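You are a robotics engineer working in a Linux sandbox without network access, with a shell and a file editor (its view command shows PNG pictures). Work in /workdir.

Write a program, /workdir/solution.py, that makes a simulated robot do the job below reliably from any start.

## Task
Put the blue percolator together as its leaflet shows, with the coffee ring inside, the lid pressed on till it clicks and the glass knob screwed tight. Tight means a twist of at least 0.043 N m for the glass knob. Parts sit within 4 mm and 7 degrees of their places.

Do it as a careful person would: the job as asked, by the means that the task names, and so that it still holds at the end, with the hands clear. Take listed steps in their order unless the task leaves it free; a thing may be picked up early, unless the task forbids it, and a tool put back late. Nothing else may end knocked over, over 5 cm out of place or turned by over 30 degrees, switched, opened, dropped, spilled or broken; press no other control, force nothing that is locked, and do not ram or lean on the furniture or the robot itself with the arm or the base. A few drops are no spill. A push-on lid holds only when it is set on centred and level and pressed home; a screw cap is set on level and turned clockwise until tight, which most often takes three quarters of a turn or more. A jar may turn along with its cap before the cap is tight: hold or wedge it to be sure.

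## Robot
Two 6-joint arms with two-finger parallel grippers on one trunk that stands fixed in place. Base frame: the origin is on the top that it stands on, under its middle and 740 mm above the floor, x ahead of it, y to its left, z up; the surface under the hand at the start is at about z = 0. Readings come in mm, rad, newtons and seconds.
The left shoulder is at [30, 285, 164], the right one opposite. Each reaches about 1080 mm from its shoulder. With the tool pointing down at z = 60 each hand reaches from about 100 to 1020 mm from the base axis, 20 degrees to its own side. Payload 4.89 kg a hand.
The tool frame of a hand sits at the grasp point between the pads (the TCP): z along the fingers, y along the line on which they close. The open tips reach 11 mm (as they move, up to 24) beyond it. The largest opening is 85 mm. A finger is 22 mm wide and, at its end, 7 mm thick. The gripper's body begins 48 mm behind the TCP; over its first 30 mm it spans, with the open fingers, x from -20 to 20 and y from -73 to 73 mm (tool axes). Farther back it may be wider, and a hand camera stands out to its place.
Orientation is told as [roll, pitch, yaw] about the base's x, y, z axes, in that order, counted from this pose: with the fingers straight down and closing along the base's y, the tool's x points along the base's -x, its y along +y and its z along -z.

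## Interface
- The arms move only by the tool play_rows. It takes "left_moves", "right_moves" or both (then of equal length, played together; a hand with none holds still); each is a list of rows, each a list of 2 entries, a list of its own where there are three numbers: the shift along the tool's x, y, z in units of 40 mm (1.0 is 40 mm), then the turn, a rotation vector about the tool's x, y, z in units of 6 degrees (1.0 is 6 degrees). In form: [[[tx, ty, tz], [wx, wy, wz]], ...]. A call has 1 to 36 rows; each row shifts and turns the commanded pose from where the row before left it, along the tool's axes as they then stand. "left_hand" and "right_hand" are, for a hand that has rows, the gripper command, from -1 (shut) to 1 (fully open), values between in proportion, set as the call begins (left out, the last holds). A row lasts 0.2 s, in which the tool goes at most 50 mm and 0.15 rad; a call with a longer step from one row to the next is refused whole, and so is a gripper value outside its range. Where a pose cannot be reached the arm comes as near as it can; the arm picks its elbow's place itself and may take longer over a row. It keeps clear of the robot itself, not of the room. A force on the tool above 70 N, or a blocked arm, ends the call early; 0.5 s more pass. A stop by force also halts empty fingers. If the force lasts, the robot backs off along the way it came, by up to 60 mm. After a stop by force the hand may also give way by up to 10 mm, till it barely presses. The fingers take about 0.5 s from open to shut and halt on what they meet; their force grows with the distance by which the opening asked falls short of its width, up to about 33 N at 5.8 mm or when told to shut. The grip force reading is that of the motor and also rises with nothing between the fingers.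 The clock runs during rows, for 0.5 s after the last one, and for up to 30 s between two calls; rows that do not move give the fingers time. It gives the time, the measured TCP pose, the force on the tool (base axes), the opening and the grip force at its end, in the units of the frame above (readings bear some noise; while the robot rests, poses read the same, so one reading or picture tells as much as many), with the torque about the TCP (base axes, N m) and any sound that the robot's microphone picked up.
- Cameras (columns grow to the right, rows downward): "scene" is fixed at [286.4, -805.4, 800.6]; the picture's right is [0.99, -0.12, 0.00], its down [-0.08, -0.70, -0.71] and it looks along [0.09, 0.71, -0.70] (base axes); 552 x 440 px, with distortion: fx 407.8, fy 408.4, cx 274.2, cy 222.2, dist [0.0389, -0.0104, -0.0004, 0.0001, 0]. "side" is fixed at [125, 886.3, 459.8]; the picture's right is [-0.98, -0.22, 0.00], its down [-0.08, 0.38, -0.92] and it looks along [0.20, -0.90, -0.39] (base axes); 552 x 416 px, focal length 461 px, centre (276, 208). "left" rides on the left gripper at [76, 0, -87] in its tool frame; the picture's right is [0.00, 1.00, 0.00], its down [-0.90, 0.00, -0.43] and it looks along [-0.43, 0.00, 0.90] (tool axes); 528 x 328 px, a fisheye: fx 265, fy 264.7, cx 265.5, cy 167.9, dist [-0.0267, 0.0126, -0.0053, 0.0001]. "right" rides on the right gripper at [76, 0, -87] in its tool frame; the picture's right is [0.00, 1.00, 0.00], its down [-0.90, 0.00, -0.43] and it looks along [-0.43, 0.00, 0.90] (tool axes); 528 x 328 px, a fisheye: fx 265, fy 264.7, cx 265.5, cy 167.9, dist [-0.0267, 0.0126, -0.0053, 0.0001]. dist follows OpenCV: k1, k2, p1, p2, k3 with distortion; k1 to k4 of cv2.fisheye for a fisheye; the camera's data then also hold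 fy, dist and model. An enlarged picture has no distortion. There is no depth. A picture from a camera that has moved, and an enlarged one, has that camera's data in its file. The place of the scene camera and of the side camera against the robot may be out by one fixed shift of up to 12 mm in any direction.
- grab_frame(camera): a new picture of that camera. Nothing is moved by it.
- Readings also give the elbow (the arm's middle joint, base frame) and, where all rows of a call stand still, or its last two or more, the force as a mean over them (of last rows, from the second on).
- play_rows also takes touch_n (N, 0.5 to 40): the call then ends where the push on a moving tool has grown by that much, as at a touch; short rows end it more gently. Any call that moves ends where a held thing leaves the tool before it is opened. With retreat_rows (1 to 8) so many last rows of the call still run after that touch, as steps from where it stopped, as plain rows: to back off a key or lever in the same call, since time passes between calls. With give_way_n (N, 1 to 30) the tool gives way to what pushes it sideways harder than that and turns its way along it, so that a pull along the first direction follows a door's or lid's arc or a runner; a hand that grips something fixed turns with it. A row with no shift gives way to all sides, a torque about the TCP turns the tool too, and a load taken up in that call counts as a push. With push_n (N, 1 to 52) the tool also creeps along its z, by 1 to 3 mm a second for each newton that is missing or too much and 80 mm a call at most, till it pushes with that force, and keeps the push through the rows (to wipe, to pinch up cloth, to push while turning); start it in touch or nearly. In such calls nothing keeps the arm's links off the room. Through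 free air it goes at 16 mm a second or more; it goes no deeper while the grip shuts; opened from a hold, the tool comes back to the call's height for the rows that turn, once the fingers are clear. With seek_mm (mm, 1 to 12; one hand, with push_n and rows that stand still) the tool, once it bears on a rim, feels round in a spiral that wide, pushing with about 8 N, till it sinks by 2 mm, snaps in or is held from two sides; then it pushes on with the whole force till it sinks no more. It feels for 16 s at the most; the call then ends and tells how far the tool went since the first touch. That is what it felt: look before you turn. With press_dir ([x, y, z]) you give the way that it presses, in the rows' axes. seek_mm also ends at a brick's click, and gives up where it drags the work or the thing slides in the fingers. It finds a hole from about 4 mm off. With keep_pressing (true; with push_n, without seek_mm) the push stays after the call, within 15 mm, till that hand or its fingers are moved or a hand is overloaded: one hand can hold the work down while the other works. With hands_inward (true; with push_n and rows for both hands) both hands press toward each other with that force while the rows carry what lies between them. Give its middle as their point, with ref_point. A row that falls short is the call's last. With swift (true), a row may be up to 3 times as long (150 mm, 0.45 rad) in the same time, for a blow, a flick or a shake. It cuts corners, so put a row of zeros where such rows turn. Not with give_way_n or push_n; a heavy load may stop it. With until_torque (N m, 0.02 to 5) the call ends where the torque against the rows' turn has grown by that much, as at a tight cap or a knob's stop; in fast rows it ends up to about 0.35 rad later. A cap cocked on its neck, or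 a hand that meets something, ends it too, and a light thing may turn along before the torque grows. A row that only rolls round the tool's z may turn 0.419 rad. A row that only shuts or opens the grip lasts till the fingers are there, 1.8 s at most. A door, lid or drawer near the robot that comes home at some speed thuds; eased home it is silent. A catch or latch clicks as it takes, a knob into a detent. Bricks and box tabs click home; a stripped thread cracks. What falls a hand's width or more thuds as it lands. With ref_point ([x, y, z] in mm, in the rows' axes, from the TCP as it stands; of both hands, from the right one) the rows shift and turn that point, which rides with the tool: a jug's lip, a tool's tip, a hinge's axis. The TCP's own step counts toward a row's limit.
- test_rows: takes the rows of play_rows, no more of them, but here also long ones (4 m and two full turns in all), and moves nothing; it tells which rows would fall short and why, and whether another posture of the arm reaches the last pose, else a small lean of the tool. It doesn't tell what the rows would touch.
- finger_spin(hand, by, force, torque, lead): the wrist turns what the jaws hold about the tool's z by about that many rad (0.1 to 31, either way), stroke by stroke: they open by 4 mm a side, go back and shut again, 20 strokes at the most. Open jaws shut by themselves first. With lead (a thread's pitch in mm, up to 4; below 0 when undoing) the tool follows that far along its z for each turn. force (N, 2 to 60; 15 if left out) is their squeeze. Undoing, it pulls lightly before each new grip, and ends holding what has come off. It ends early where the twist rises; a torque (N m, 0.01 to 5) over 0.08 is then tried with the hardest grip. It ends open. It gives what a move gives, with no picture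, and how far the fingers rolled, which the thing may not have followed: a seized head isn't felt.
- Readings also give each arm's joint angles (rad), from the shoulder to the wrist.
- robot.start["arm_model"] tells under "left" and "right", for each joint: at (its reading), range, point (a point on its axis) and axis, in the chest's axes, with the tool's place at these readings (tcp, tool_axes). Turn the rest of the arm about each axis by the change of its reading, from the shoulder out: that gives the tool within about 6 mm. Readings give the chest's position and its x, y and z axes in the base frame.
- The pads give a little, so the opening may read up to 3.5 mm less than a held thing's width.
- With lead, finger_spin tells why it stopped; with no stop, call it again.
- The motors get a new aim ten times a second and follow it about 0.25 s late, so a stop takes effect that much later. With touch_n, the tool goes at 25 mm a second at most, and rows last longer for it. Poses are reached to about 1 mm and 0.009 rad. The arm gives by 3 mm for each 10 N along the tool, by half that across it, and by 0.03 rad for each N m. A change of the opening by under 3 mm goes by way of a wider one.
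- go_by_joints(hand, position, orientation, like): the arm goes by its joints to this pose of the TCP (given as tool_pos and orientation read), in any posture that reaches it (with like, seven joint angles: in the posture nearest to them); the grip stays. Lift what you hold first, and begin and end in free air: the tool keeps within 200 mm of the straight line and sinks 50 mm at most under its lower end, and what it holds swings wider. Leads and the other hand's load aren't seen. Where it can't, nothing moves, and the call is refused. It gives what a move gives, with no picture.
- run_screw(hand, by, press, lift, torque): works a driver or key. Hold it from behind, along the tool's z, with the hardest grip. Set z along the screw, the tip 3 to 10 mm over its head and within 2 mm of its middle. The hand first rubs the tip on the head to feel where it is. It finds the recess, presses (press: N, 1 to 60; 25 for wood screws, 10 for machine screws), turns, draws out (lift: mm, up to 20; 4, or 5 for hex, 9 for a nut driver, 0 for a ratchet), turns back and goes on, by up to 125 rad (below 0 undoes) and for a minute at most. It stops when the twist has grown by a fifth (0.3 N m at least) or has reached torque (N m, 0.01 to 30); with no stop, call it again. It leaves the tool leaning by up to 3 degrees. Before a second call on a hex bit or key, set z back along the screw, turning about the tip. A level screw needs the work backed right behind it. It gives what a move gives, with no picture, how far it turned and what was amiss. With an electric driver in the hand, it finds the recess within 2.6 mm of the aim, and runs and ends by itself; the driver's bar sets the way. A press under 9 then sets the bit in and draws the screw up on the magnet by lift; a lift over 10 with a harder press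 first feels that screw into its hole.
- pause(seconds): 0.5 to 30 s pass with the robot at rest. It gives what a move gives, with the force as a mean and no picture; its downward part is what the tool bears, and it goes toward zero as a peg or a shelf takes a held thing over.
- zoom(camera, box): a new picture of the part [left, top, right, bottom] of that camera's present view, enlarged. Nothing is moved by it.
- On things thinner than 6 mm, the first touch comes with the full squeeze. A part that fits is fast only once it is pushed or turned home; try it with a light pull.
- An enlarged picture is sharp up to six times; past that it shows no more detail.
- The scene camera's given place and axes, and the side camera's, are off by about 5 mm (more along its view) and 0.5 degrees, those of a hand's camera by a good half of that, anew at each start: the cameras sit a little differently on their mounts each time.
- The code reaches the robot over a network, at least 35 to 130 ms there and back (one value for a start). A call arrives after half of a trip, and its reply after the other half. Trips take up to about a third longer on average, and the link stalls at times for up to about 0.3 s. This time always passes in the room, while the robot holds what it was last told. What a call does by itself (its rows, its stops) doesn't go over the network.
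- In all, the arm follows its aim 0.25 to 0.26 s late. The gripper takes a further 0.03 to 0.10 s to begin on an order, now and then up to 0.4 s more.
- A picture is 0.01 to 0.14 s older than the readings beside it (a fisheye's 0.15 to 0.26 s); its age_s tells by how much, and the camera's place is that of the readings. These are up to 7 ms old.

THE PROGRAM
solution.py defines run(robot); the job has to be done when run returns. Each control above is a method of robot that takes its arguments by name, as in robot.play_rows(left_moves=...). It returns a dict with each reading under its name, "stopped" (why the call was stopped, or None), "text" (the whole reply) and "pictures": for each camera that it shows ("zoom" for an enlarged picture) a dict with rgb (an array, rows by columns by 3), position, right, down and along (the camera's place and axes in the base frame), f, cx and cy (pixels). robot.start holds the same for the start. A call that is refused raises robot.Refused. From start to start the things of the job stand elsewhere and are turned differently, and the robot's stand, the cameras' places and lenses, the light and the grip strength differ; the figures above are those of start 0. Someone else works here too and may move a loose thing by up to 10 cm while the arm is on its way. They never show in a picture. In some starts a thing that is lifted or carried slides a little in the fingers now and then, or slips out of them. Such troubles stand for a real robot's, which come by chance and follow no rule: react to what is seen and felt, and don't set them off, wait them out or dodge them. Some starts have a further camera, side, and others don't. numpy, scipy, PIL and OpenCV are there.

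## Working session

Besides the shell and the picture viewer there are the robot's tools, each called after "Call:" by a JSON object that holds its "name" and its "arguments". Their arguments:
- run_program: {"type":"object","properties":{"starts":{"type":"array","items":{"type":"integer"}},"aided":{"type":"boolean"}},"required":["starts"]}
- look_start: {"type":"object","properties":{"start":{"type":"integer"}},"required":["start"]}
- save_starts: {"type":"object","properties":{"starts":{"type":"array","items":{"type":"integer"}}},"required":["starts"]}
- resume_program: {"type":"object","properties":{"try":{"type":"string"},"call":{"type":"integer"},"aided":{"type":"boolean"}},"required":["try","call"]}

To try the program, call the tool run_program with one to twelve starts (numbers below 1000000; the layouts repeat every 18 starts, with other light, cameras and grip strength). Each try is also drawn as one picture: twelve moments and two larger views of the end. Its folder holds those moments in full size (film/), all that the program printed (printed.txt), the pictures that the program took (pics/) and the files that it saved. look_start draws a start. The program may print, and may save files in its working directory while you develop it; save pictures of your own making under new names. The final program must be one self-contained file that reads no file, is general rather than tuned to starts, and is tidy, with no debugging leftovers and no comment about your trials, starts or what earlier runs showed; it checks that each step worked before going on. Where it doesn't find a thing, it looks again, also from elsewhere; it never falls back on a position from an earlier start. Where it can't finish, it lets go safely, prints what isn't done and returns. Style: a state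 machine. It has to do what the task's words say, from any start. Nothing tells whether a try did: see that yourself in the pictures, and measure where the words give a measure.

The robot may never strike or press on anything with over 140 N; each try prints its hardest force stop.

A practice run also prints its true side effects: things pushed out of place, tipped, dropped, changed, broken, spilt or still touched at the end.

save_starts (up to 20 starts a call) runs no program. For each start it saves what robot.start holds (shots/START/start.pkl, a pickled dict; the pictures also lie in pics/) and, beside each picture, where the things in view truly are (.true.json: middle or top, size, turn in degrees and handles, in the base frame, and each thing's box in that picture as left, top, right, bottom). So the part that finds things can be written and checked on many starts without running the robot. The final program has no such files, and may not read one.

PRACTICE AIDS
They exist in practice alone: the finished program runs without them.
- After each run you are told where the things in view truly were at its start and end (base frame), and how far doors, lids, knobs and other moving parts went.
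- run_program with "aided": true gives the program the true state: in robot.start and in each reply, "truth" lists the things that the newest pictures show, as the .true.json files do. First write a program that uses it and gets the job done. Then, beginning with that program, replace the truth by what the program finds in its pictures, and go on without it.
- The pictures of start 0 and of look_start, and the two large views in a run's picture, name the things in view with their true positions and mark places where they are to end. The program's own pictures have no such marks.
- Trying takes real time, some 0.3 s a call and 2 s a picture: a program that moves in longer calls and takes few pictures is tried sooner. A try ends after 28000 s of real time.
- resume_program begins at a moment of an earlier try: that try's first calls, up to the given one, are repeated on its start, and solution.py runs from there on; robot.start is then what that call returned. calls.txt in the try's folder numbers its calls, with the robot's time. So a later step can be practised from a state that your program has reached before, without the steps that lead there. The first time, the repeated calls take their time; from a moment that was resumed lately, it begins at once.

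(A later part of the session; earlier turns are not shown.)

```bash
cd /workdir && sed -n 420,850p solution.py
```

```text
    return inside / np.float32(inside.sum())


def bareness(tint, field):
    """How much each spot looks like the bare table: of its colour, and without edges."""
    return np.exp(-0.5 * (smooth(tint, 1.0) ** 2).sum(-1) / 0.17 ** 2) * np.clip(1 - np.linalg.norm(field, axis=-1), 0, 1)


def rod_likeness(view, grid):
    """For each spot of the grid, how much the view looks like the stem's rod lying there on the bare table."""
    pixels = view.project(at_height(grid, 20))
    tones, clear = sample(view.tones, pixels), sample(view.clear, pixels)
    field = edge_field(tones - smooth(tones, 2.5), 0.8) * clear[..., None]
    bare, best = bareness((tones - table_tones(view))[..., 1:], field) * clear, np.float32(0)
    for angle in np.radians(np.arange(0, 180, 7.5)):
        along = cv2.filter2D(field @ np.float32([-np.cos(2 * angle), -np.sin(2 * angle)]), -1, strip(angle, 0))
        best = np.maximum(best, along * np.minimum(*(cv2.filter2D(bare, -1, strip(angle, offset)) for offset in (18, -18))))
    return best.astype(np.float32)


def likeness(view, part, grid):
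    """For each spot of the grid, how much the view looks like the part standing there on the bare table."""
    coarse = cv2.resize(grid, None, fx=0.25, fy=0.25, interpolation=cv2.INTER_AREA)
    roundness = 0.0
    for radius, z in part.marks[::-1]:
        pixels = cv2.resize(view.project(at_height(coarse, z)).astype(np.float32), grid.shape[1::-1])
        tones, clear = sample(view.tones, pixels), sample(view.clear, pixels)
        field = edge_field(tones, 0.8) * clear[..., None]
        kernels = band(radius - 1.2, radius + 1.2)[1:]
        roundness += sum(cv2.filter2D(field[..., k], -1, kernels[k]) for k in (0, 1)) / len(part.marks)
    tint = (tones - table_tones(view))[..., 1:]
    off_colour = np.linalg.norm(cv2.filter2D(tint, -1, band(-9, 0.85 * radius)[0]) - part.tint, axis=-1)
    coloured = np.exp(-0.5 * (off_colour / (0.08 + 0.25 * np.hypot(*part.tint))) ** 2)
    alone = cv2.filter2D(bareness(tint, field) * clear, -1, band(radius + 6, radius + 20)[0])
    return (np.maximum(roundness, 0) * (0.3 + 0.7 * coloured) * (0.15 + 0.85 * alone)).astype(np.float32)


def likely_spots(views, part, middle=TABLE_MIDDLE, reach=TABLE_REACH, fallen=False, least=0.08):
    """The likeliest places of the part as (score, pose), best first, by the two views that agree best."""
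    grid = table_grid(middle, reach)
    maps = [np.maximum(likeness(view, part, grid), rod_likeness(view, grid) if fallen and part is STEM else 0) for view in views]
    maps = [smooth(cv2.dilate(scores, np.ones((5, 5), np.uint8)), 1.0) for scores in maps]
    scores, spots = np.sort(maps, 0)[-2:].mean(0), []
    while len(spots) < 12 and scores.max() > least:
        spot = grid[np.unravel_index(scores.argmax(), scores.shape)]
        spots.append((scores.max(), frame([*spot, 0.0])))
        scores[np.linalg.norm(grid - spot, axis=-1) < part.body.radius + 10] = 0
    return spots


def with_handle(views, place):
    """The pot's pose, turned so that its handle and spout lie where the views show a narrow blue stripe."""
    stripe = np.array([(x, 0, 121) for x in range(64, 102, 4)] + [(-x, 0, 140) for x in range(58, 72, 4)])
    poses = [frame(place[:3, 3], turn(UP * yaw)) for yaw in np.radians(np.arange(0, 360, 3))]
    votes = np.zeros(len(poses))
    for view in views:
        blue = smooth((view.tones[..., 2] < table_tones(view)[2] - 0.45) * view.clear, 1.0)
        on, left, right = (sample(blue, view.project([carried(pose, stripe + [0, y, 0]) for pose in poses])) for y in (0, 17, -17))
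        votes += (on - np.maximum(left, right)).clip(0).mean(1)
    return poses[votes.argmax()]


def rim_rays(view, middle, radius):
    """Rays, in the camera's frame, to where a blue rim meets the table behind it."""
    radii = radius + np.arange(-4, 4, 0.1)
    outward = circle(1.0, 120)
    pixels = view.project(middle + outward[:, None] * radii[:, None])
    red, _, blue = view.lens["rgb"].astype(np.float32).transpose(2, 0, 1)
    warmth = sample(smooth(red - blue, 1.0), pixels)
    slope = warmth[:, 4:] - warmth[:, :-4]
    near_peak = abs(np.arange(slope.shape[1]) - slope.argmax(1)[:, None]) < 8
    weight = (np.maximum(slope - 0.5 * slope.max(1, keepdims=True), 0) + 1e-9) * near_peak
    points = middle + outward * (weight @ radii[2:-2] / weight.sum(1))[:, None]
    sharp = (slope.max(1) > 0.4 * np.median(slope.max(1))) & (sample(view.clear, pixels).min(1) > 0.5)
    return carried(np.linalg.inv(view.pose), points[sharp])


def camera_correction(views, middles, radius, height):
    """How the camera really sits on its mount, from views of one rim at a known height; also the rim's mean misfit."""
    rays = [rim_rays(view, middle, radius) for view, middle in zip(views, middles)]
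    x, y, _ = np.mean(middles, 0)

    def misfit(guess):
        gaps = [guess[:3] / 30, guess[3:6] * 5, [guess[8] - radius]]
        for view, bundle in zip(views, rays):
            camera = view.given @ frame(guess[:3], turn(guess[3:6]))
            ways = bundle @ camera[:3, :3].T
            hits = camera[:2, 3] + ways[:, :2] * (height - camera[2, 3]) / ways[:, 2:]
            gaps.append(np.linalg.norm(hits - guess[6:8], axis=1) - guess[8])
        return np.concatenate(gaps)

    best = least_squares(misfit, [0] * 6 + [x, y, radius], loss="soft_l1", f_scale=0.15, x_scale=[1] * 3 + [0.005] * 3 + [1] * 3)
    return frame(best.x[:3], turn(best.x[3:6])), np.median(abs(best.fun))


# -------------------------------------------------------------------- arms

STILL = [[0.0, 0.0, 0.0], [0.0, 0.0, 0.0]]
ROW_MM, ROW_RAD, MOST_ROWS = 40.0, np.radians(6), 36


class Arm:
    """One arm: its readings, its kinematics, its moves and its camera."""

    def __init__(self, link, side):
        self.link, self.side = link, side
        self.sign = 1.0 if side == "left" else -1.0
        model = link.reading["arm_model"][side]
        point, across = np.array(model["point"]), np.array(model["axis"][1])
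        self.base = point[0] * [1, 1, 0] + link.reading["chest position"]

        def in_plane(vector):
            return np.linalg.norm(np.cross(vector, across))

        self.upper, self.fore = in_plane(point[3] - point[1]), in_plane(point[4] - point[3])
        self.offset = abs((point[5] - point[0]) @ across)
        self.wrist_link = abs((point[6] - point[5]) @ model["axis"][5])
        self.hand_length = abs((point[5] - model["tcp"]) @ model["axis"][6])
        self.aim = self.pose
        self.lens = link.reading["pictures"][side]
        self.mount = np.linalg.inv(self.pose) @ camera_pose(self.lens)
        self.correction, self.calibrated = np.eye(4), False

    def read(self, name):
        return self.link.reading[f"{self.side}_{name}"]

    @property
    def pose(self):
        return frame(self.read("tool_pos"), Rotation.from_euler("xyz", self.read("orientation")).as_matrix() @ FINGERS_DOWN)

    @property
    def opening(self):
        return float(self.read("gripper_width"))

    # Kinematics, for the posture with the elbow up.

    def wrist(self, pose):
        return pose[:3, 3] - self.hand_length * pose[:3, 2]

    def heading(self, pose):
        """The direction of the plane in which the arm folds."""
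        x, y, _ = self.wrist(pose) - self.base
        return np.arctan2(y, x) + self.sign * np.arcsin(min(1.0, self.offset / np.hypot(x, y)))

    def roll(self, pose):
        """About the angle of the last joint."""
        return wrap(yaw_of(pose) - self.heading(pose))

    def yaw_over(self, point, roll):
        """The yaw of the upright hand over this point, at this angle of the last joint."""
        return self.heading(frame(point, FINGERS_DOWN)) + roll

    def links(self, pose):
        """The arm as rods (end, end, radius) from the foot to the hand, or None if it can't take this pose."""
        wrist, heading = self.wrist(pose), self.heading(pose)
        if np.hypot(*(wrist - self.base)[:2]) < self.offset + 35:
            return None
        ahead = np.array([np.cos(heading), np.sin(heading), 0.0])
        inward = self.sign * np.cross(ahead, UP)
        bend = self.sign * np.cross(inward, pose[:3, 2])
        if np.linalg.norm(bend) < 0.4:
            return None
        bend = unit(bend)
        corner = wrist - self.wrist_link * bend
        out, height = (corner - self.base) @ ahead, corner[2] - self.base[2]
        span = np.hypot(out, height)
        if not 150 < span < self.upper + self.fore - 25:
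            return None
        rise = np.arctan2(height, out) + np.arccos((span ** 2 + self.upper ** 2 - self.fore ** 2) / (2 * span * self.upper))
        elbow = self.base + self.upper * (np.cos(rise) * ahead + np.sin(rise) * UP)
        side = self.offset * inward
        return [(self.base * [1, 1, 0], self.base + 10 * UP, 66.0),
                (self.base, self.base + 1.18 * side, 61.0),
                (self.base + side, elbow + side, 50.0),
                (elbow + 1.1 * side, elbow, 62.0),
                (elbow, corner - side, 42.0),
                (corner - 1.25 * side, corner, 48.0),
                (corner, wrist + 15 * bend, 42.0),
                (wrist - 15 * pose[:3, 2], wrist + 90 * pose[:3, 2], 42.0)]

    # Paths are lists of poses, one for each row.

    @staticmethod
    def line(start, goal, step=30.0):
        swing = np.linalg.norm(turn_vector(start[:3, :3].T @ goal[:3, :3]))
        count = int(max(1, np.ceil(np.linalg.norm(goal[:3, 3] - start[:3, 3]) / step), np.ceil(swing / 0.13)))
        return [between(start, goal, (k + 1) / count) for k in range(count)]

    def sweep(self, start, goal):
        """A path that swings the wrist round the arm's foot and keeps the last joint within its range."""
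        def polar(pose):
            x, y, z = self.wrist(pose) - self.base
            return np.array([np.hypot(x, y), np.arctan2(y, x), z, self.heading(pose) + self.roll(pose)])

        ends = polar(start), polar(goal)
        leans = [frame(np.zeros(3), turn(-UP * end[3]) @ pose[:3, :3]) for end, pose in zip(ends, (start, goal))]

        def at(share):
            radius, angle, z, yaw = ends[0] + share * (ends[1] - ends[0])
            axes = turn(UP * yaw) @ between(*leans, share)[:3, :3]
            wrist = self.base + [radius * np.cos(angle), radius * np.sin(angle), z]
            return frame(wrist + self.hand_length * axes[:, 2], axes)

        probes = [at(share) for share in np.linspace(0, 1, 9)]
        pace = max(max(np.linalg.norm(b[:3, 3] - a[:3, 3]) / 40, np.linalg.norm(turn_vector(a[:3, :3].T @ b[:3, :3])) / 0.14)
                   for a, b in zip(probes, probes[1:]))
        count = int(np.ceil(8 * pace)) + 1
        return [at((k + 1) / count) for k in range(count)]

    def rows(self, path):
        rows, last = [], self.aim
        for pose in path:
            step = np.linalg.inv(last) @ pose
            rows.append([(step[:3, 3] / ROW_MM).tolist(), (turn_vector(step[:3, :3]) / ROW_RAD).tolist()])
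            last = pose
        return rows

    def reaches(self, path, then=()):
        """Whether the robot says that it can follow this path, and go on through the poses in then."""
        path = path[::-1][::int(np.ceil(len(path) / 10))][::-1] + list(then)
        return "fall short" not in self.link.call("test_rows", **{f"{self.side}_moves": self.rows(path)})["text"]

    # Moves return why they were stopped, or None.

    def follow(self, path, opening=None, rest=0, **options):
        path = list(path) + [path[-1] if path else self.aim] * rest
        if opening is not None:
            options[f"{self.side}_hand"] = float(np.clip(opening / 42.5 - 1, -1, 1))
        for first in range(0, len(path), MOST_ROWS):
            piece = path[first:first + MOST_ROWS]
            reply = self.link.call("play_rows", **{f"{self.side}_moves": self.rows(piece)}, **options)
            self.aim, miss = piece[-1], self.pose[:3, 3] - piece[-1][:3, 3]
            if "push_n" in options:
                self.aim, miss = shifted(self.aim, UP * miss[2]), miss[:2]
            if reply["stopped"] or np.linalg.norm(miss) > (14 if "touch_n" in options else 5):
                self.aim = self.pose
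            if reply["stopped"] or np.linalg.norm(miss) > 14:
                return reply["stopped"] or "the arm fell short"
        return None

    def move(self, goal, step=30.0, **options):
        return self.follow(self.line(self.aim, goal, step), **options)

    def grip(self, opening):
        return self.follow([], opening, rest=4)

    def settle(self, goal, point=np.zeros(3), **options):
        """Go to a pose, and trim it until the readings agree at this point of the tool frame."""
        stopped, wanted = self.move(goal, 12.0, **options), goal @ frame(point)
        for _ in range(6):
            error = wanted[:3, 3] - carried(self.pose, point)
            swing = turn_vector(goal[:3, :3] @ self.pose[:3, :3].T)
            if stopped or (np.hypot(*error[:2]) < 0.6 and abs(error[2]) < 1.2 and np.linalg.norm(swing) < 0.007):
                return stopped
            swing *= np.linalg.norm(swing) > 0.004
            self.aim = frame(wanted[:3, 3] - 0.7 * error, turn(-0.7 * swing) @ goal[:3, :3]) @ frame(-point)
            stopped = self.move(goal, **options)
        return stopped or ("the arm fell short" if np.linalg.norm(goal[:3, 3] - self.pose[:3, 3]) > 2.5 else None)

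    # Pictures.

    def picture(self):
        picture = self.link.call("grab_frame", camera=self.side)["pictures"][self.side]
        return View(picture, self.correction, self.pose, self.opening)

    def close_up(self, points):
        """An enlarged picture of the part of the view that holds these points, or None if they are out of sight."""
        view = View(self.lens)
        view.pose = self.pose @ self.mount
        pixels = view.project(points)
        low, high = np.maximum(pixels.min(0) - 6, 0), np.minimum(pixels.max(0) + 6, view.size)
        if min(high - low) < 12:
            return None
        reply = self.link.call("zoom", camera=self.side, box=[int(v) for v in (*low, *high)])
        return View(reply["pictures"]["zoom"], self.correction, self.pose, self.opening)


class Link:
    """The robot, with its newest readings."""

    def __init__(self, robot):
        self.robot, self.reading = robot, dict(robot.start)
        self.clicked = False  # whether the lid was heard to click, and not to pop up since

    def call(self, name, **arguments):
        reply = getattr(self.robot, name)(**arguments)
        self.reading.update({key: value for key, value in reply.items() if key != "pictures"})
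        for sound in re.findall("snap|click|pop", str(reply.get("heard"))):
            self.clicked = sound != "pop"
        return reply


# ---------------------------------------------------------- room to move in

TRUNK = [((0, 0, 0), (0, 0, 900), 22), ((-90, 0, 65), (50, 0, 65), 38), ((0, 0, 0), (0, 0, 20), 58)]
LEAFLET = [((95 + 0.73 * z, -500, z), (95 + 0.73 * z, 500, z), 60) for z in (30, 90, 150, 210)]
OPEN_SPOT = np.array([350.0, 0.0, 0.0])
SAFE_HEIGHT = 195.0  # over everything on the table
OWN_MARGIN = 14.0    # the robot keeps this much further from its own limbs
MOST_ROLL = 2.75


@lru_cache
def hand_tree(opening):
    """Points all through the hand, for asking how far something is from it."""
    points = []
    for corners in hand_blocks(opening):
        a, b, c, d = corners[:4]
        lengths = np.linalg.norm([b - a, c - d, d - a, c - b, corners[4] - a], axis=1)
        counts = (np.array([max(lengths[:2]), max(lengths[2:4]), lengths[4]]) / 4).astype(int) + 2
        face = np.linspace(np.linspace(a, b, counts[0]), np.linspace(d, c, counts[0]), counts[1])
        points.append(np.linspace(face, face + corners[4] - a, counts[2]).reshape(-1, 3))
    return cKDTree(np.concatenate(points), leafsize=32)


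def room(arm, pose, opening, obstacles, load=None):
    """The least gap, up to 30 mm, between the arm at this pose and the table or the obstacles (balls x, y, z, radius).

    load is the held part's body and its pose in the tool frame."""
    links = arm.links(pose)
    if links is None or abs(arm.roll(pose)) > MOST_ROLL + 0.15:
        return -np.inf
    high = obstacles[obstacles[:, 2] + obstacles[:, 3] > 70]
    gaps = [30.0] + [(gap_to_rod(high[:, :3], a, b) - high[:, 3] - radius).min() for a, b, radius in links[1:]]
    gaps += [carried(pose, hand_blocks(opening)[10:])[..., 2].min(), links[-2][0][2] - links[-2][2]]
    balls = np.concatenate([obstacles, beads(links[:3]) + [0, 0, 0, OWN_MARGIN], beads(links[3:5])])
    points, radii = carried(np.linalg.inv(pose), balls[:, :3]), balls[:, 3]
    tree, big = hand_tree(round(opening / 3) * 3), radii > 20
    near = np.linalg.norm(points - np.clip(points, tree.mins, tree.maxes), axis=1) - radii < 30
    for group, bound in ((near & big, 130), (near & ~big, 38)):
        gaps.append(np.min(tree.query(points[group], distance_upper_bound=bound)[0] - radii[group], initial=30))
    if load:
        body, held = load
        axis = carried(held, [UP * 0, UP * body.height])
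        gaps.append((gap_to_rod(points[big], *axis) - radii[big]).min() - body.radius + 12)
    return min(gaps)


class Cell:
    """What stands where, and the ways that the arms have among it."""

    def __init__(self, arms):
        self.arms, self.places = arms, {}
        self.far_edge = 0.0  # the farthest that a part has stood; beyond it the leaflet leans back

    def other(self, arm):
        return self.arms[arm is self.arms[0]]

    def obstacles(self, arm, without=(), other_pose=None):
        """The trunk, the other arm, the parts and the leaflet, as balls."""
        other = self.other(arm)
        pose = other.aim if other_pose is None else other_pose
        limbs = [(a, b, radius + OWN_MARGIN) for a, b, radius in other.links(pose) or []]
        balls = [beads(TRUNK + limbs + [(*carried(pose, [-UP * 100, -UP * 60]), 100)])]
        for part, place in self.places.items():
            self.far_edge = max(self.far_edge, place[0, 3] + part.body.radius)
            if part not in without:
                balls.append(np.pad(carried(place, part.body.skin), ((0, 0), (0, 1))))
        if POT in self.places:
            extras = beads(HANDLE_AND_SPOUT)
            balls.append(np.c_[carried(self.places[POT], extras[:, :3]), extras[:, 3]])
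            balls.append(beads(LEAFLET) + [self.far_edge, 0, 0, 0])
        return np.concatenate(balls)

    def is_free(self, part, place):
        """Whether the part could rest here, clear of the robot's feet and of the other parts."""
        taken = [(arm.base, 75) for arm in self.arms] + [(UP, 50)]
        taken += [(where[:3, 3], other.body.radius) for other, where in self.places.items() if other is not part]
        ends = carried(place, [UP * 0, UP * part.body.height])[:, :2]
        return all(gap_to_rod(middle[:2], *ends) > radius + part.body.radius - 6 for middle, radius in taken)

    def route(self, arm, goal, opening, load=None):
        """A clear path to the goal: straight up, across above everything, straight down. None if there is none."""
        def raised(pose, more=0.0):
            lowest = pose[2, 3] - 28 if load is None else carried(pose @ load[1], load[0].skin)[:, 2].min()
            return shifted(pose, UP * (max(0.0, SAFE_HEIGHT - lowest) + more))

        def at_ease(pose):
            away = (arm.wrist(pose) - arm.base) * [1, 1, 0]
            return shifted(pose, limited(420 * unit(away) - away, 150))

        def in_the_open(pose):
            return shifted(pose, limited((OPEN_SPOT - arm.wrist(pose)) * [1, 1, 0], 150))

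        obstacles = self.obstacles(arm)
        for more, detour in product((0, 70), (None, at_ease, in_the_open)):
            start, end = raised(arm.aim, more), raised(goal, more)
            stops = [start, detour(start), detour(end), end] if detour else [start, end]
            across = [pose for a, b in zip(stops, stops[1:]) for pose in arm.sweep(a, b)]
            least = min(8.0, room(arm, start, opening, obstacles, load) - 1)
            if all(room(arm, pose, opening, obstacles, load) > least for pose in across):
                return arm.line(arm.aim, start) + across + arm.line(end, goal)
        return None

    def parking(self, arm):
        """A pose out of the other arm's way: as far round to its own side as its shoulder has room."""
        obstacles, best = self.obstacles(arm, other_pose=frame([400, -arm.sign * 700, 400], FINGERS_DOWN)), None
        for heading in np.arange(0, 1.3, 0.15):
            axes = turn(UP * arm.sign * heading)
            pose = frame(arm.base * [1, 1, 0] + axes @ [480, -arm.sign * arm.offset, 400], axes @ FINGERS_DOWN)
            if best is not None and room(arm, pose, 85, obstacles) < 15:
                break
            best = pose
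        return best

    def grasps(self, part, place, usual_arm):
        """Yields the ways to take the part from this place, as (arm, tool pose), the best first."""
        opening, options = part.width + part.slack, []
        obstacles = {arm: self.obstacles(arm, [part], self.parking(self.other(arm))) for arm in self.arms}
        leans = (50, -40, 25, -20, 0) if tumbled(place) else [lean for lean in (0, 10, 20, 30, 40, 50, -10, -20) if lean <= part.lean]
        for arm, lean, yaw in product(self.arms, np.radians(leans), np.radians(np.arange(0, 360, 15))):
            pose = part.grasp(place, yaw_of(place) + yaw, lean)
            stretch = np.hypot(*(arm.wrist(pose) - arm.base)[:2])
            cost = (120 * slant(pose, place) + 8 * (lean < 0) + 3 * abs(arm.roll(pose)) + 5 * (arm is not usual_arm)
                    + 6 * (not arm.calibrated) + max(0, stretch - 600) / 10 + max(0, 230 - stretch) / 3)
            if abs(pose[:3, 1] @ place[:3, 2]) < 0.15 and abs(arm.roll(pose)) < MOST_ROLL and arm.links(pose):
                heapq.heappush(options, (cost, len(options), False, arm, pose))
        while options:
            cost, number, checked, arm, pose = heapq.heappop(options)
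            if checked:
                yield arm, pose
                continue
            gap = np.inf
            for rise in (0, 50, 100, 150, 210):
                gap = gap if gap < 7 else min(gap, room(arm, shifted(pose, UP * rise), opening, obstacles[arm]))
            if gap >= 7:
                heapq.heappush(options, (cost + 1.5 * max(0, 22 - gap), number, True, arm, pose))

    def can_stand_up(self, part, place):
        """Whether a hand can take the lying part from so near its top that it can stand it on its foot."""
        return any(slant(pose, place) < tilt_of(place) - 0.6 for _, pose in self.grasps(part, place, None))
```

```bash
cd /workdir && sed -n 850,1160p solution.py
```

```text
        return any(slant(pose, place) < tilt_of(place) - 0.6 for _, pose in self.grasps(part, place, None))


# ------------------------------------------------------------------ the job

SURVEY_STOPS = [[(430, 280), (380, 30), (150, 150)],
                [(330, 460), (480, 130), (260, 60), (230, 280)],
                [(470, 400), (300, 180), (120, 90)]]
CALIBRATION_STOPS = [(-2.4, (0, 0, 85)), (-1.2, (35, 50, 190)), (0.0, (0, -45, 95)),
                     (0.7, (-50, 0, 190)), (1.6, (10, 45, 90)), (2.5, (30, -50, 180))]
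SPARE_SPOTS = np.array([(320.0, y, 0.0) for y in (200, -200, 100, -100, 300, -300, 0)])
FAIR_FIT, CLEAR_FIT, SURE_FIT = 0.33, 0.44, 0.54  # how well a part's edges must agree with a picture's
MOST_SETBACKS = 10                                # for one part
CLEAR_HEIGHT = 260.0                              # of the TCP, over the finished percolator
ROD_PLAY = 1.2                                    # how far a part on the stem's rod can shift aside
THREAD_DEPTH, THREAD_ANGLE = 6.0, 4 * np.pi
TWIST = 0.13                                      # N m: three times what counts as tight, to stand out from the noise


def shifts(*vectors):
    """Freedom for a fit: shifts along these vectors."""
    return [[*vector, 0, 0, 0] for vector in vectors]


def sliding(part, place, reach):
    """Freedom to slide on a level, and to swivel if the part lies on its side."""
    x, y, z = place[:3, :3]
    swivel = z * reach / (part.body.height / 2 + 20)
    return shifts(reach * x, reach * y) + [[*np.cross(UP * part.body.height / 2, swivel), *swivel]] * int(abs(z[2]) < 0.9)


def credit(pose, quality):
    """What a fit is worth. The edges of a tumbled part agree less well."""
    return quality / 0.64 if tumbled(pose) else quality


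def tipping(angle):
    return [[0, 0, 0, angle, 0, 0], [0, 0, 0, 0, angle, 0]]


class Setback(Exception):
    """A step didn't work. Once the hand is clear the job goes on, in the state named by then if there is one."""

    def __init__(self, why, then=None):
        super().__init__(why)
        self.then = then


class Job:
    """The state machine. Each state is a method that returns the name of the next."""

    def __init__(self, robot):
        self.link = Link(robot)
        self.cell = Cell([Arm(self.link, "left"), Arm(self.link, "right")])
        self.places = self.cell.places
        self.stack = [POT]            # what is assembled
        self.spots = {}               # further places where a part may be
        self.arm = self.cell.arms[0]  # the arm at work
        self.pickup = None            # its pose for taking the next part
        self.homes = []               # the spots on the table where the hand has reached for that part
        self.fit_to_go = False        # whether it was taken upright from the table
        self.held = None              # its pose in the tool frame, while it is held
        self.turned = 0.0             # how far the knob is turned on
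        self.surveys = 0
        self.setbacks = []

    def run(self):
        state = "survey"
        while state != "end":
            try:
                state = getattr(self, state)()
            except (Setback, self.link.robot.Refused) as why:
                print(f"{self.part.name}, {state}: {why}")
                self.setbacks.append(why)
                state = {"give_up": "finish", "finish": "end"}.get(state, "recover" if len(self.setbacks) <= MOST_SETBACKS else "give_up")

    @property
    def part(self):
        """The part whose turn it is."""
        return LEAFLET_ORDER[min(len(self.stack), len(LEAFLET_ORDER) - 1)]

    @property
    def load(self):
        return None if self.held is None else (self.part.body, self.held)

    @property
    def percolator(self):
        """The pot and the parts in it or on it, the one at work included."""
        return [part for part, place in self.places.items() if part is POT or (place[2, 3] > 2 and not tumbled(place))]

    @property
    def landmark(self):
        """The part that shows best where the percolator stands."""
        return LID if LID in self.percolator else POT

    @property
    def seat(self):
        return self.seat_of(self.part)

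    def seat_of(self, part):
        """The pose in which a part belongs."""
        sunk = THREAD_DEPTH * np.clip(self.turned / THREAD_ANGLE, 0, 1) * (part is KNOB)
        return frame([*self.places[part.guide][:2, 3], part.seat - sunk])

    def top_of(self, parts):
        return max(self.places[part][2, 3] + part.body.height for part in parts)

    @property
    def gripping(self):
        return abs(self.arm.opening - self.part.width) < 3.5

    @property
    def foot_height(self):
        return (self.arm.pose @ self.held)[2, 3]

    # Moving.

    def check(self, stopped=None):
        if self.held is not None and not self.gripping:
            raise Setback("it slipped out of the fingers")
        if stopped:
            raise Setback(stopped)

    def travel(self, goal, opening=None, arm=None, then=()):
        """Go to a pose over the top of everything, if there is a way there and on through the poses in then."""
        arm = arm or self.arm
        path = self.cell.route(arm, goal, max(arm.opening, opening or 0), self.load if arm is self.arm else None)
        if path is None or not arm.reaches(path, then):
            return False
        self.check(arm.follow(path, opening, rest=2))
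        return True

    def park(self, arm):
        goal = self.cell.parking(arm)
        if np.linalg.norm(goal[:3, 3] - arm.aim[:3, 3]) > 20:
            self.travel(goal, arm=arm)

    def lower(self, distance, force=4.0, step=5.0):
        """Go straight down till the hand feels this force. Returns whether it did."""
        stopped = self.arm.move(shifted(self.arm.aim, -UP * distance), step, touch_n=force) if distance > 1 else None
        self.check()
        return stopped is not None

    def rise(self, distance):
        if distance > 0:
            self.check(self.arm.move(shifted(self.arm.aim, UP * distance), 15.0, rest=2))

    def close_on(self, pose):
        """Lower the open fingers round the part, down to this pose, and shut them on it."""
        if self.lower(self.arm.aim[2, 3] - pose[2, 3]) and self.arm.pose[2, 3] - pose[2, 3] > 3:
            raise Setback("the fingers didn't get round it")
        self.check(self.arm.settle(pose))
        self.arm.grip(0)
        if not self.gripping:
            raise Setback("the fingers didn't close on it")

    def let_go(self, wider=14.0):
        """Open the fingers and lift the hand clear."""
        self.held = None
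        self.arm.grip(self.arm.opening + (6.0 if self.arm.opening > 55 else wider))
        self.rise(CLEAR_HEIGHT - self.arm.aim[2, 3])

    def set_down(self):
        """Lower the held part till it rests, and let go."""
        self.lower(self.foot_height + 15)
        self.let_go()

    def over_middle(self, height, aside=0.0):
        """The tool's pose that holds the part upright at this height over its seat, or that far aside from the camera."""
        return frame([*self.seat[:2, 3], height], turn(UP * yaw_of(self.arm.aim))) @ frame([aside, 0, 0]) @ np.linalg.inv(self.held)

    def centre(self, height, play=0.0):
        """Hold the part at this height over its seat, or by up to play nearer to the pot's axis."""
        inward = limited((self.places[POT] - self.seat)[:3, 3] * [1, 1, 0], play)
        self.check(self.arm.settle(shifted(self.over_middle(height), inward), self.held[:3, 3]))

    def holding(self, spot, obstacles, tilt=0.0):
        """The tool's poses in which the held part rests on this spot, the roomiest and nearest first."""
        arm = self.arm
        poses = [self.part.resting(spot, way, tilt) @ np.linalg.inv(self.held) for way in np.radians(np.arange(0, 360, 15))]
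        return sorted((pose for pose in poses if abs(arm.roll(pose)) < MOST_ROLL - 0.2),
                      key=lambda pose: abs(arm.roll(pose) - arm.roll(arm.aim)) - min(12, room(arm, pose, self.part.width + 14, obstacles)))

    def carry_home(self):
        """Bring the held part over a free spot, upright if the hand can set it down so. Returns its place there, or None."""
        part, cell, obstacles = self.part, self.cell, self.cell.obstacles(self.arm)
        spots = [*self.homes, *SPARE_SPOTS]
        untried = [spot for spot in spots if sum(np.linalg.norm(spot - home) < 30 for home in self.homes) < 2]
        lying = [(spot, side * tilt) for spot in untried for tilt in np.radians(part.tumbles[:1]) for side in (1, -1)]
        for spot, tilt in [(spot, 0.0) for spot in spots] + lying:
            for pose in self.holding(spot, obstacles, tilt):
                place = pose @ self.held
                if (room(self.arm, pose, part.width + 14, obstacles) > 3 and cell.is_free(part, place)
                        and (not tilt or cell.can_stand_up(part, place)) and self.travel(shifted(pose, UP * 25), then=[pose])):
                    return place
        return None

    # Looking.

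    def peek(self, axes):
        """The pose with these axes in which the camera looks into the pot, past the fingers and what they hold."""
        camera = self.places[POT][:3, 3] + UP * POT.body.height - 300 * axes[:, 2]
        return frame(camera - axes @ self.arm.mount[:3, 3], axes)

    def lookout(self, roll, higher):
        """The upright hand's pose for peeking at this angle of the wrist, from so much higher."""
        return shifted(self.peek(hand_axes(self.arm.yaw_over(self.places[POT][:3, 3], roll))), UP * higher)

    def in_the_way(self, part):
        """What may hide the part, as (body, pose)."""
        places = {other: self.places[other] for other in self.percolator}
        if self.held is not None:
            places[self.part] = self.arm.pose @ self.held
        return [(other.body, place) for other, place in places.items() if other is not part]

    def close_up(self, part, place, margin):
        points = carried(place, part.body.skin[part.body.skin[:, 2] >= (130 if part is POT else 0)])
        return self.arm.close_up(np.concatenate([points + shift for shift in circle(margin, 4)]))

    def match(self, view, part, place, freedom, least=CLEAR_FIT):
        """The part's pose near this place in the view, or None if the view doesn't show it there."""
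        if view is None:
            return None
        pose, quality = view.fit(part.body, place, freedom, self.in_the_way(part))
        return pose if credit(pose, quality) >= least else None

    def look(self, part, place, reach=10.0, least=CLEAR_FIT):
        """Look for the part close to this place. Returns the view, and its pose or None."""
        view = self.close_up(part, place, reach + 3)
        unknown_depth = [] if self.arm.calibrated else shifts((0, 0, 10))
        return view, self.match(view, part, place, sliding(part, place, reach) + unknown_depth, least)

    def look_around(self, part, reach=10.0):
        """Look for the part where it was, then round about. Returns the view, and its pose or None."""
        last = self.places[part]
        view, place = self.look(part, last, reach)
        if place is None:
            wide = self.arm.picture()
            wide.pose = shifted(wide.pose, -UP * last[2, 3])
            spots = [spot for _, spot in likely_spots([wide], part, last[:2, 3], (170, 170), least=0.03)]
            for spot in [spot for spot in spots if part in self.percolator or self.cell.is_free(part, spot)][:3]:
                view, place = self.look(part, frame([*spot[:2, 3], last[2, 3]], last[:3, :3]))
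                if place is not None:
                    break
        return view, place

    def look_any_way(self, part):
        """The pose that fits best among all in which the part can rest about its last place, or None."""
        last = self.places[part]
        spot = part.middle(last) * [1, 1, 0]
        poses = [last] + [part.resting(spot, way, tilt) for tilt in np.radians([0, *part.tumbles])
                          for way in np.radians(np.arange(0, 360, 20) if np.sin(tilt) > 0.5 else [0])]
        view = self.arm.close_up(np.concatenate([carried(pose, part.body.skin) + shift for pose in poses for shift in circle(25, 4)]))
        if view is None:
            return None
        fits = [view.fit(part.body, pose, sliding(part, pose, 8 + part.body.height / 10), self.in_the_way(part)) for pose in poses]
        best = max(fits, key=lambda fit: credit(*fit) + 0.04 * (fit is fits[0]))
        return best[0] if credit(*best) >= CLEAR_FIT else None

    def sight_percolator(self):
        """Look for the landmark, and update the places of all that is assembled. Returns the view, and its pose or None."""
        view, place = self.look_around(self.landmark, 8.0)
        if place is not None:
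            shift = (place - self.places[self.landmark])[:3, 3] * [1, 1, 0]
            self.places.update({part: shifted(self.places[part], shift) for part in self.percolator})
        return view, place

    def locate_percolator(self):
        view, place = self.sight_percolator()
        if place is None:
            raise Setback("the pot isn't where it was", then="seek_pot")
        return view

    def measure_hold(self):
        """Update the part's pose in the fingers, where it may have slid or tipped."""
        part, place = self.part, self.arm.pose @ self.held
        freedom = shifts((0, 0, max(9, (part.body.height - part.tips) / 2)))
        if part is not SPRING:  # too small to show how far off it is
            freedom += shifts((3, 0, 0), (0, 1.5, 0))
        if part is STEM:        # long enough for a slight tilt to matter
            freedom += [[-0.03 * part.tips, 0, 0, 0, 0.03, 0]]
        place = self.match(self.close_up(part, place, 9), part, place, freedom, FAIR_FIT)
        if place is None:
            raise Setback("it sits askew in the fingers", then="put_back")
        self.held = np.linalg.inv(self.arm.pose) @ place

    # Turning the knob.

    def wrist_range(self):
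        """The angles of the wrist, in clockwise order, at which the hand has room over the knob."""
        obstacles = self.cell.obstacles(self.arm, [KNOB])

        def free(rolls):
            return list(takewhile(lambda roll: room(self.arm, self.over_seat(KNOB, roll), 60, obstacles) > 12, rolls))

        steps = np.arange(0.1, MOST_ROLL - 0.1, 0.1)
        return free(steps)[::-1] + [0.0] + free(-steps)

    def over_seat(self, part, roll):
        """The upright hand's pose for holding a part in its seat, at this angle of the wrist."""
        seat = self.seat_of(part)
        return part.grasp(seat, self.arm.yaw_over(seat[:3, 3], roll), 0.0)

    def take_in_seat(self, part, roll):
        """Shut the upright hand on a part where it sits."""
        above = UP * (self.top_of(self.percolator) - part.seat - part.tips + 10)
        if not self.travel(shifted(self.over_seat(part, roll), above), part.width + part.slack, then=[self.over_seat(part, roll)]):
            raise Setback("no way to it")
        self.locate_percolator()
        self.check(self.arm.settle(shifted(self.over_seat(part, roll), above)))
        self.close_on(self.over_seat(part, roll))
```

```bash
cd /workdir && sed -n 1160,1459p solution.py
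```

```text
        self.close_on(self.over_seat(part, roll))

    def stroke(self, rolls):
        """Turn the knob through these angles, pressing so that the pot stays put. Returns whether its twist ended that."""
        arm, stopped = self.arm, None
        self.take_in_seat(KNOB, rolls[0])
        start, rolls = arm.roll(arm.pose), rolls[:1] * 3 + rolls
        for first in range(0, len(rolls), 18):
            path = [frame(arm.aim[:3, 3], self.over_seat(KNOB, roll)[:3, :3]) for roll in rolls[first:first + 18]]
            stopped = arm.follow(path, push_n=11, until_torque=TWIST)
            if stopped:
                break
        self.turned += start - arm.roll(arm.pose)
        self.places[KNOB] = self.seat
        self.let_go(KNOB.slack)
        if stopped and "torque" not in stopped:
            raise Setback(stopped)
        return stopped is not None

    # States.

    def survey(self):
        """Look over the whole table with both hands and note where each loose part is likeliest."""
        if self.surveys == len(SURVEY_STOPS):
            self.setbacks.append(Setback("it isn't to be found where a hand can take it"))
            return "give_up"
        stops, views = SURVEY_STOPS[self.surveys], []
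        self.surveys += 1
        for arm in self.cell.arms:
            other = self.cell.other(arm)
            if POT in self.places:
                self.park(other)
            else:
                self.travel(frame([430, other.sign * 286, 400], FINGERS_DOWN), arm=other)
            camera_down = hand_axes(0, np.arctan2(-arm.mount[0, 2], arm.mount[2, 2]))
            for x, y in stops:
                if self.travel(frame([x, arm.sign * y, 460] - camera_down @ arm.mount[:3, 3], camera_down), 85, arm):
                    views.append(arm.picture())
        sought = [part for part in LEAFLET_ORDER if part not in self.stack or len(self.stack) == 1]
        self.spots = {part: likely_spots(views, part, fallen=bool(self.homes)) if views else [] for part in sought}
        for part in sought:
            self.places.pop(part, None)
        for _, part, spot in sorted(((score, part, spot) for part in sought for score, spot in self.spots[part]), key=lambda s: -s[0]):
            if part not in self.places and self.cell.is_free(part, spot):
                self.places[part] = with_handle(views, spot) if part is POT else spot
        return "choose"

    def choose(self):
        """Choose the arm and its pose for taking the part, and bring the hand over it."""
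        part = self.part
        if POT not in self.places or part not in self.places:
            return "survey"
        ways = self.cell.grasps(part, self.places[part], self.arm)
        failed = list(islice(ways, 0 if tumbled(self.places[part]) else len(self.setbacks)))
        for arm, pose in chain(ways, failed):
            self.arm, self.pickup = arm, pose
            self.park(self.cell.other(arm))
            if not arm.calibrated:
                return "calibrate"
            hover = shifted(pose, UP * max(90.0, 225 - pose[2, 3]))
            if self.travel(hover, 85, then=arm.line(hover, pose, 40.0)):
                return "find"
        return "look_elsewhere"

    def calibrate(self):
        """Find how the hand's camera sits on its mount, by views of the percolator's rim from all round."""
        arm, landmark, sightings = self.arm, self.landmark, []
        radius, height = landmark.marks[0]
        for roll, spot in CALIBRATION_STOPS:
            middle = self.places[landmark][:3, 3] + UP * height
            turns = [hand_axes(arm.yaw_over(middle, roll + more)) for more in (0, 0.35, -0.35)]
            if any(self.travel(frame(middle - axes @ np.multiply(spot, [side, side, 1]), axes), 85) for axes in turns for side in (1, -1)):
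                view, place = self.sight_percolator()
                if place is not None:
                    sightings.append((view, place[:3, 3] + UP * height))
        if len(sightings) < 4:
            raise Setback("too few views of the rim", then="seek_pot")
        correction, misfit = camera_correction(*zip(*sightings), radius, landmark.seat + height)
        if misfit > 0.4:
            raise Setback("the views of the rim don't agree")
        arm.correction, arm.calibrated = correction, True
        self.locate_percolator()
        return "choose"

    def seek_pot(self):
        """Look from all round for the percolator, which has been moved."""
        for roll in (1.3, -1.3, 2.5, -2.5, 0.0):
            if self.travel(self.lookout(roll, 50)) and self.sight_percolator()[1] is not None:
                if self.held is not None:
                    return "carry" if self.fit_to_go else "put_back"
                return "verify" if self.part in self.percolator else "choose"
        raise Setback("the pot isn't to be found", then="survey" if self.held is None else "put_back")

    def find(self):
        """From above, see that the part is there, or where it has gone. Once handled, it may also have tumbled."""
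        part, last = self.part, self.places[self.part]
        place = self.look_any_way(part) if self.homes and part.tumbles and part not in self.percolator else self.look_around(part)[1]
        if place is None:
            return "look_elsewhere"
        self.pickup, self.places[part] = place @ np.linalg.inv(last) @ self.pickup, place
        if place[:3, 2] @ last[:3, 2] < 0.9:
            raise Setback("it has tumbled" if tumbled(place) else "it stands upright after all", then="choose")
        return "approach" if np.linalg.norm(place[:3, 3] - last[:3, 3]) < 8 and place[:3, 2] @ last[:3, 2] > 0.99 else "choose"

    def look_elsewhere(self):
        """Try the part's next likeliest place, or survey anew."""
        part = self.part
        tried = self.places.pop(part)
        self.spots[part] = [(score, spot) for score, spot in self.spots.get(part, [])[:4] if score > 0.2
                            and np.linalg.norm(spot[:3, 3] - tried[:3, 3]) > 30 and self.cell.is_free(part, spot)]
        if not self.spots[part]:
            return "survey"
        self.places[part] = self.spots[part].pop(0)[1]
        return "choose"

    def approach(self):
        """Bring the fingertips just over the part and line them up by a close look."""
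        part, arm = self.part, self.arm
        above = UP * (part.body.height - part.tips + 15)
        arm.grip(part.width + part.slack)
        self.check(arm.move(shifted(self.pickup, above), 5.0, rest=2, touch_n=8.0))
        _, place = self.look(part, self.places[part], 5.0)
        if place is None:
            raise Setback("it isn't where it was", then="choose")
        self.pickup, self.places[part] = place @ np.linalg.inv(self.places[part]) @ self.pickup, place
        self.check(arm.settle(shifted(self.pickup, above)))
        return "grasp"

    def grasp(self):
        """Take the part and lift it."""
        part, arm = self.part, self.arm
        on_table = part not in self.percolator
        if on_table:
            self.homes.insert(0, part.middle(self.places[part]) * [1, 1, 0])
        self.close_on(self.pickup)
        place = self.places.pop(part)
        self.held, self.fit_to_go = part.pinched(np.linalg.inv(arm.pose) @ place), on_table and not tumbled(place)
        self.surveys, self.turned = 0, 0.0
        self.link.clicked &= part is KNOB
        self.rise(25)
        return "carry" if self.fit_to_go else "put_back"

    def carry(self):
        """Carry the part to where the camera sees the percolator past it, and measure where the part is to go."""
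        part, arm = self.part, self.arm
        obstacles = self.cell.obstacles(arm, [STEM, SPRING, RING, SPREADER, LID])
        poses = [pose for pose in self.holding(self.seat[:3, 3] + UP * part.drop, obstacles)
                 if room(arm, self.peek(pose[:3, :3]), part.width, obstacles, self.load) > 10]
        if not any(self.travel(self.peek(pose[:3, :3]), then=[shifted(pose, UP * 120), pose]) for pose in poses[:8]):
            raise Setback("no way to the pot", then="put_back")
        view = self.locate_percolator()
        if part.guide is not self.landmark:
            place = self.match(view, part.guide, self.places[part.guide], shifts((3, 0, 0), (0, 3, 0)), FAIR_FIT)
            if place is None:
                raise Setback(f"the {part.guide.name} doesn't show in the pot")
            self.places[part.guide] = place
        return "align"

    def align(self):
        """Measure the part in the fingers, and hold it upright and centred just over its way in."""
        arm, entry = self.arm, self.top_of(self.stack)
        high = self.over_middle(entry + 35, self.part.aside)
        beside = frame([*high[:2, 3], max(arm.aim[2, 3] - 40, high[2, 3])], high[:3, :3])
        self.check(arm.follow(arm.line(arm.aim, beside) + arm.line(beside, high, 20.0), rest=2))
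        self.measure_hold()
        if self.look(self.landmark, self.places[self.landmark], 2.0, FAIR_FIT)[1] is None:
            raise Setback("the pot isn't where it was", then="carry")
        self.centre(entry + 8)
        return "insert"

    def insert(self):
        """Lower the part by touch, to its seat or to where it slides on alone, and let it go."""
        part = self.part
        touched = self.lower(self.foot_height - part.seat - (part.drop or 14))
        if not touched and not part.drop:
            self.centre(self.foot_height, ROD_PLAY)
            touched = self.lower(28, 2.5, 1.5)
        if touched and part.guide is POT and 3.5 < self.foot_height - part.seat < 12:
            self.arm.follow([], rest=3, push_n=9, seek_mm=4, press_dir=(-UP @ self.arm.pose[:3, :3]).tolist())
            self.check()
        short = self.foot_height - part.seat
        if not (short < 50 if part.drop else touched and abs(short) < 6):
            raise Setback(f"it stopped {short:.0f} mm from its seat")
        if part is LID:
            return "press"
        self.rise(5 if touched and part.drop else 0)
        self.places[part] = self.seat
        self.let_go()
        return "verify"

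    def verify(self):
        """See that the part sits where the leaflet shows it, if need be from further sides."""
        part, arm = self.part, self.arm
        fastened = self.turned > 0 or (part is LID and self.link.clicked)
        least = CLEAR_FIT if fastened else SURE_FIT
        arm.grip(85)
        view, place = self.look(part, self.seat, 4.0, least)
        for roll in (0.8, -0.8):
            if place is None and self.travel(self.lookout(roll, -70)):
                view, place = self.look(part, self.seat, 8.0, least)
        if place is None:
            self.places.pop(part, None)
            place = self.match(view, part, shifted(self.seat, UP * 3), sliding(part, self.seat, 10) + tipping(0.09), SURE_FIT)
            if place is None:
                raise Setback("it doesn't show in its seat", then="survey")
            self.places[part] = place
            raise Setback("it sits askew", then="choose")
        off_centre, self.places[part] = np.linalg.norm(place[:3, 3] - self.seat[:3, 3]), place
        if off_centre > (2.0 if part is STEM else 3.0) and not (part.drop or fastened):
            raise Setback("it sits off centre", then="choose")
        return {LID: "press", KNOB: "screw"}.get(part, "advance")

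    def press(self):
        """Press the lid home by its collar till it clicks."""
        part, arm = self.part, self.arm
        if self.held is None:
            self.take_in_seat(LID, arm.roll(arm.aim))
        for attempt, force in enumerate((20.0, 32.0, 32.0)):
            self.lower(20, force, 1.0)
            self.rise(0.3 * arm.read("ft_force")[2])
            if attempt and not self.link.clicked:  # if it resists a light pull, the click went unheard
                self.link.clicked = arm.move(shifted(arm.aim, UP * 5), 1.0, touch_n=3.0) is not None
            if self.link.clicked:
                self.places[LID] = self.seat_of(LID)
                self.let_go()
                return "advance" if part is LID else "screw"
        if part is LID and self.held is None:
            self.held = LID.pinched(np.linalg.inv(arm.pose) @ self.places.pop(LID))
        raise Setback("the lid didn't click", then="put_back" if part is LID else "press")

    def screw(self):
        """Turn the knob clockwise in strokes till it is tight, and try that with a fresh grip."""
        rolls, tight = self.wrist_range(), False
        while self.link.clicked and not tight and self.turned < 2.5 * THREAD_ANGLE:
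            tight = self.stroke(rolls) and self.stroke(list(np.linspace(rolls[0], rolls[0] - 0.6, 19)))
        if not self.link.clicked:
            raise Setback("the lid popped up", then="press")
        return "advance" if tight and self.turned > 0.7 * THREAD_ANGLE else "unscrew"

    def unscrew(self):
        """Turn a knob that binds, or won't take, off its thread again."""
        rolls = self.wrist_range()[::-1]
        self.turned = min(self.turned, THREAD_ANGLE)
        while self.turned > -0.5:
            if self.stroke(rolls[:int(10 * self.turned) + 10]):
                self.setbacks.append(Setback("it turns neither on nor off"))
                return "give_up"
        self.turned = 0.0
        raise Setback("it didn't go tight on its thread", then="choose")

    def advance(self):
        """Count the part as done."""
        self.stack.append(self.part)
        self.setbacks, self.homes, self.surveys = [], [], 0
        return "finish" if KNOB in self.stack else "choose"

    def put_back(self):
        """Set the part down on the table, to take it anew."""
        place = self.carry_home()
        if place is None:
            raise Setback("no way to put it back")
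        self.places[self.part] = place
        self.set_down()
        if tumbled(place):
            raise Setback("it still lies on its side")
        return "choose"

    def recover(self):
        """Lift the hand clear, with the part if it still holds it, and take up the job where it now stands."""
        arm, part, then = self.arm, self.part, getattr(self.setbacks[-1], "then", None)
        for each in self.cell.arms:
            each.aim = each.pose
        if self.held is not None and self.gripping:
            self.rise(SAFE_HEIGHT + 5 - self.foot_height)
            return then or ("carry" if self.fit_to_go and len(self.setbacks) % 2 else "put_back")
        if self.held is not None:
            over_pot = np.hypot(*((arm.pose @ self.held) - self.seat)[:2, 3]) < POT.body.radius
            self.places.update({part: self.seat} if over_pot else {})
            then = None
        self.let_go(8.0)
        return then or ("verify" if part in self.percolator else "choose")

    def give_up(self):
        """Say what isn't done, and stand what is held on the table."""
        print(f"Not done: {', '.join(part.name for part in LEAFLET_ORDER if part not in self.stack)}. "
              f"The {self.part.name}: {self.setbacks[-1]}.")
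        if self.held is not None and self.gripping:
            self.carry_home()
            self.set_down()
        return "finish"

    def finish(self):
        """Leave the hands open and clear."""
        self.let_go()
        self.rise(CLEAR_HEIGHT + 70 - self.arm.aim[2, 3])
        return "end"


def run(robot):
    Job(robot).run()
```

```bash
cd /workdir && cp solution.py tmp/final_pre_tidy.py && awk 'length>130 {print FILENAME":"FNR": "$0}' src/*.py; grep -n STILL -r src dev/*.py | head
```

```text
src/15_parts.py:118:     Body([(14, 0), (25, 0), (29.5, 4), (30.8, 14), (30.5, 18), (29, 23), (25, 26), (14, 26), (10, 23.5), (8.5, 21), (8.5, 8), (11, 2)]),
src/15_parts.py:126:     Body([(49.5, 0), (49.5, 10), (53.5, 10), (53.5, 11), (40, 17), (17.5, 25), (17.5, 35.5), (11.5, 35.5), (11.5, 22), (48, 8), (48, 0)]),
src/25_sight.py:93:         on, left, right = (sample(blue, view.project([carried(pose, stripe + [0, y, 0]) for pose in poses])) for y in (0, 17, -17))
src/40_cell.py:118:         leans = (50, -40, 25, -20, 0) if tumbled(place) else [lean for lean in (0, 10, 20, 30, 40, 50, -10, -20) if lean <= part.lean]
src/60_job.py:72:                 state = {"give_up": "finish", "finish": "end"}.get(state, "recover" if len(self.setbacks) <= MOST_SETBACKS else "give_up")
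src/60_job.py:167:         return frame([*self.seat[:2, 3], height], turn(UP * yaw_of(self.arm.aim))) @ frame([aside, 0, 0]) @ np.linalg.inv(self.held)
src/60_job.py:179:                       key=lambda pose: abs(arm.roll(pose) - arm.roll(arm.aim)) - min(12, room(arm, pose, self.part.width + 14, obstacles)))
src/60_job.py:250:         view = self.arm.close_up(np.concatenate([carried(pose, part.body.skin) + shift for pose in poses for shift in circle(25, 4)]))
src/60_job.py:253:         fits = [view.fit(part.body, pose, sliding(part, pose, 8 + part.body.height / 10), self.in_the_way(part)) for pose in poses]
src/60_job.py:304:         if not self.travel(shifted(self.over_seat(part, roll), above), part.width + part.slack, then=[self.over_seat(part, roll)]):
src/60_job.py:350:         for _, part, spot in sorted(((score, part, spot) for part in sought for score, spot in self.spots[part]), key=lambda s: -s[0]):
src/60_job.py:379:             if any(self.travel(frame(middle - axes @ np.multiply(spot, [side, side, 1]), axes), 85) for axes in turns for side in (1, -1)):
src/60_job.py:404:         place = self.look_any_way(part) if self.homes and part.tumbles and part not in self.percolator else self.look_around(part)[1]
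src/30_arm.py:3:STILL = [[0.0, 0.0, 0.0], [0.0, 0.0, 0.0]]
dev/arm.py:1:STILL=[[0,0,0],[0,0,0]]
dev/arm.py:23:        a={s.h+'_moves':rows+[STILL]*still}
dev/e_seek.py:7:        r=j.link.call('play_rows',**{arm.side+'_moves':[STILL]*3},push_n=20,seek_mm=4,press_dir=(-UP@arm.pose[:3,:3]).tolist())
dev/e_short.py:9:    R.call('play_rows',left_moves=[STILL]*3); t('still')
dev/e_short.py:10:    R.call('play_rows',left_moves=a.rows(a.line(a.aim,start))+[STILL]*2); a.aim=start; t('back')
```

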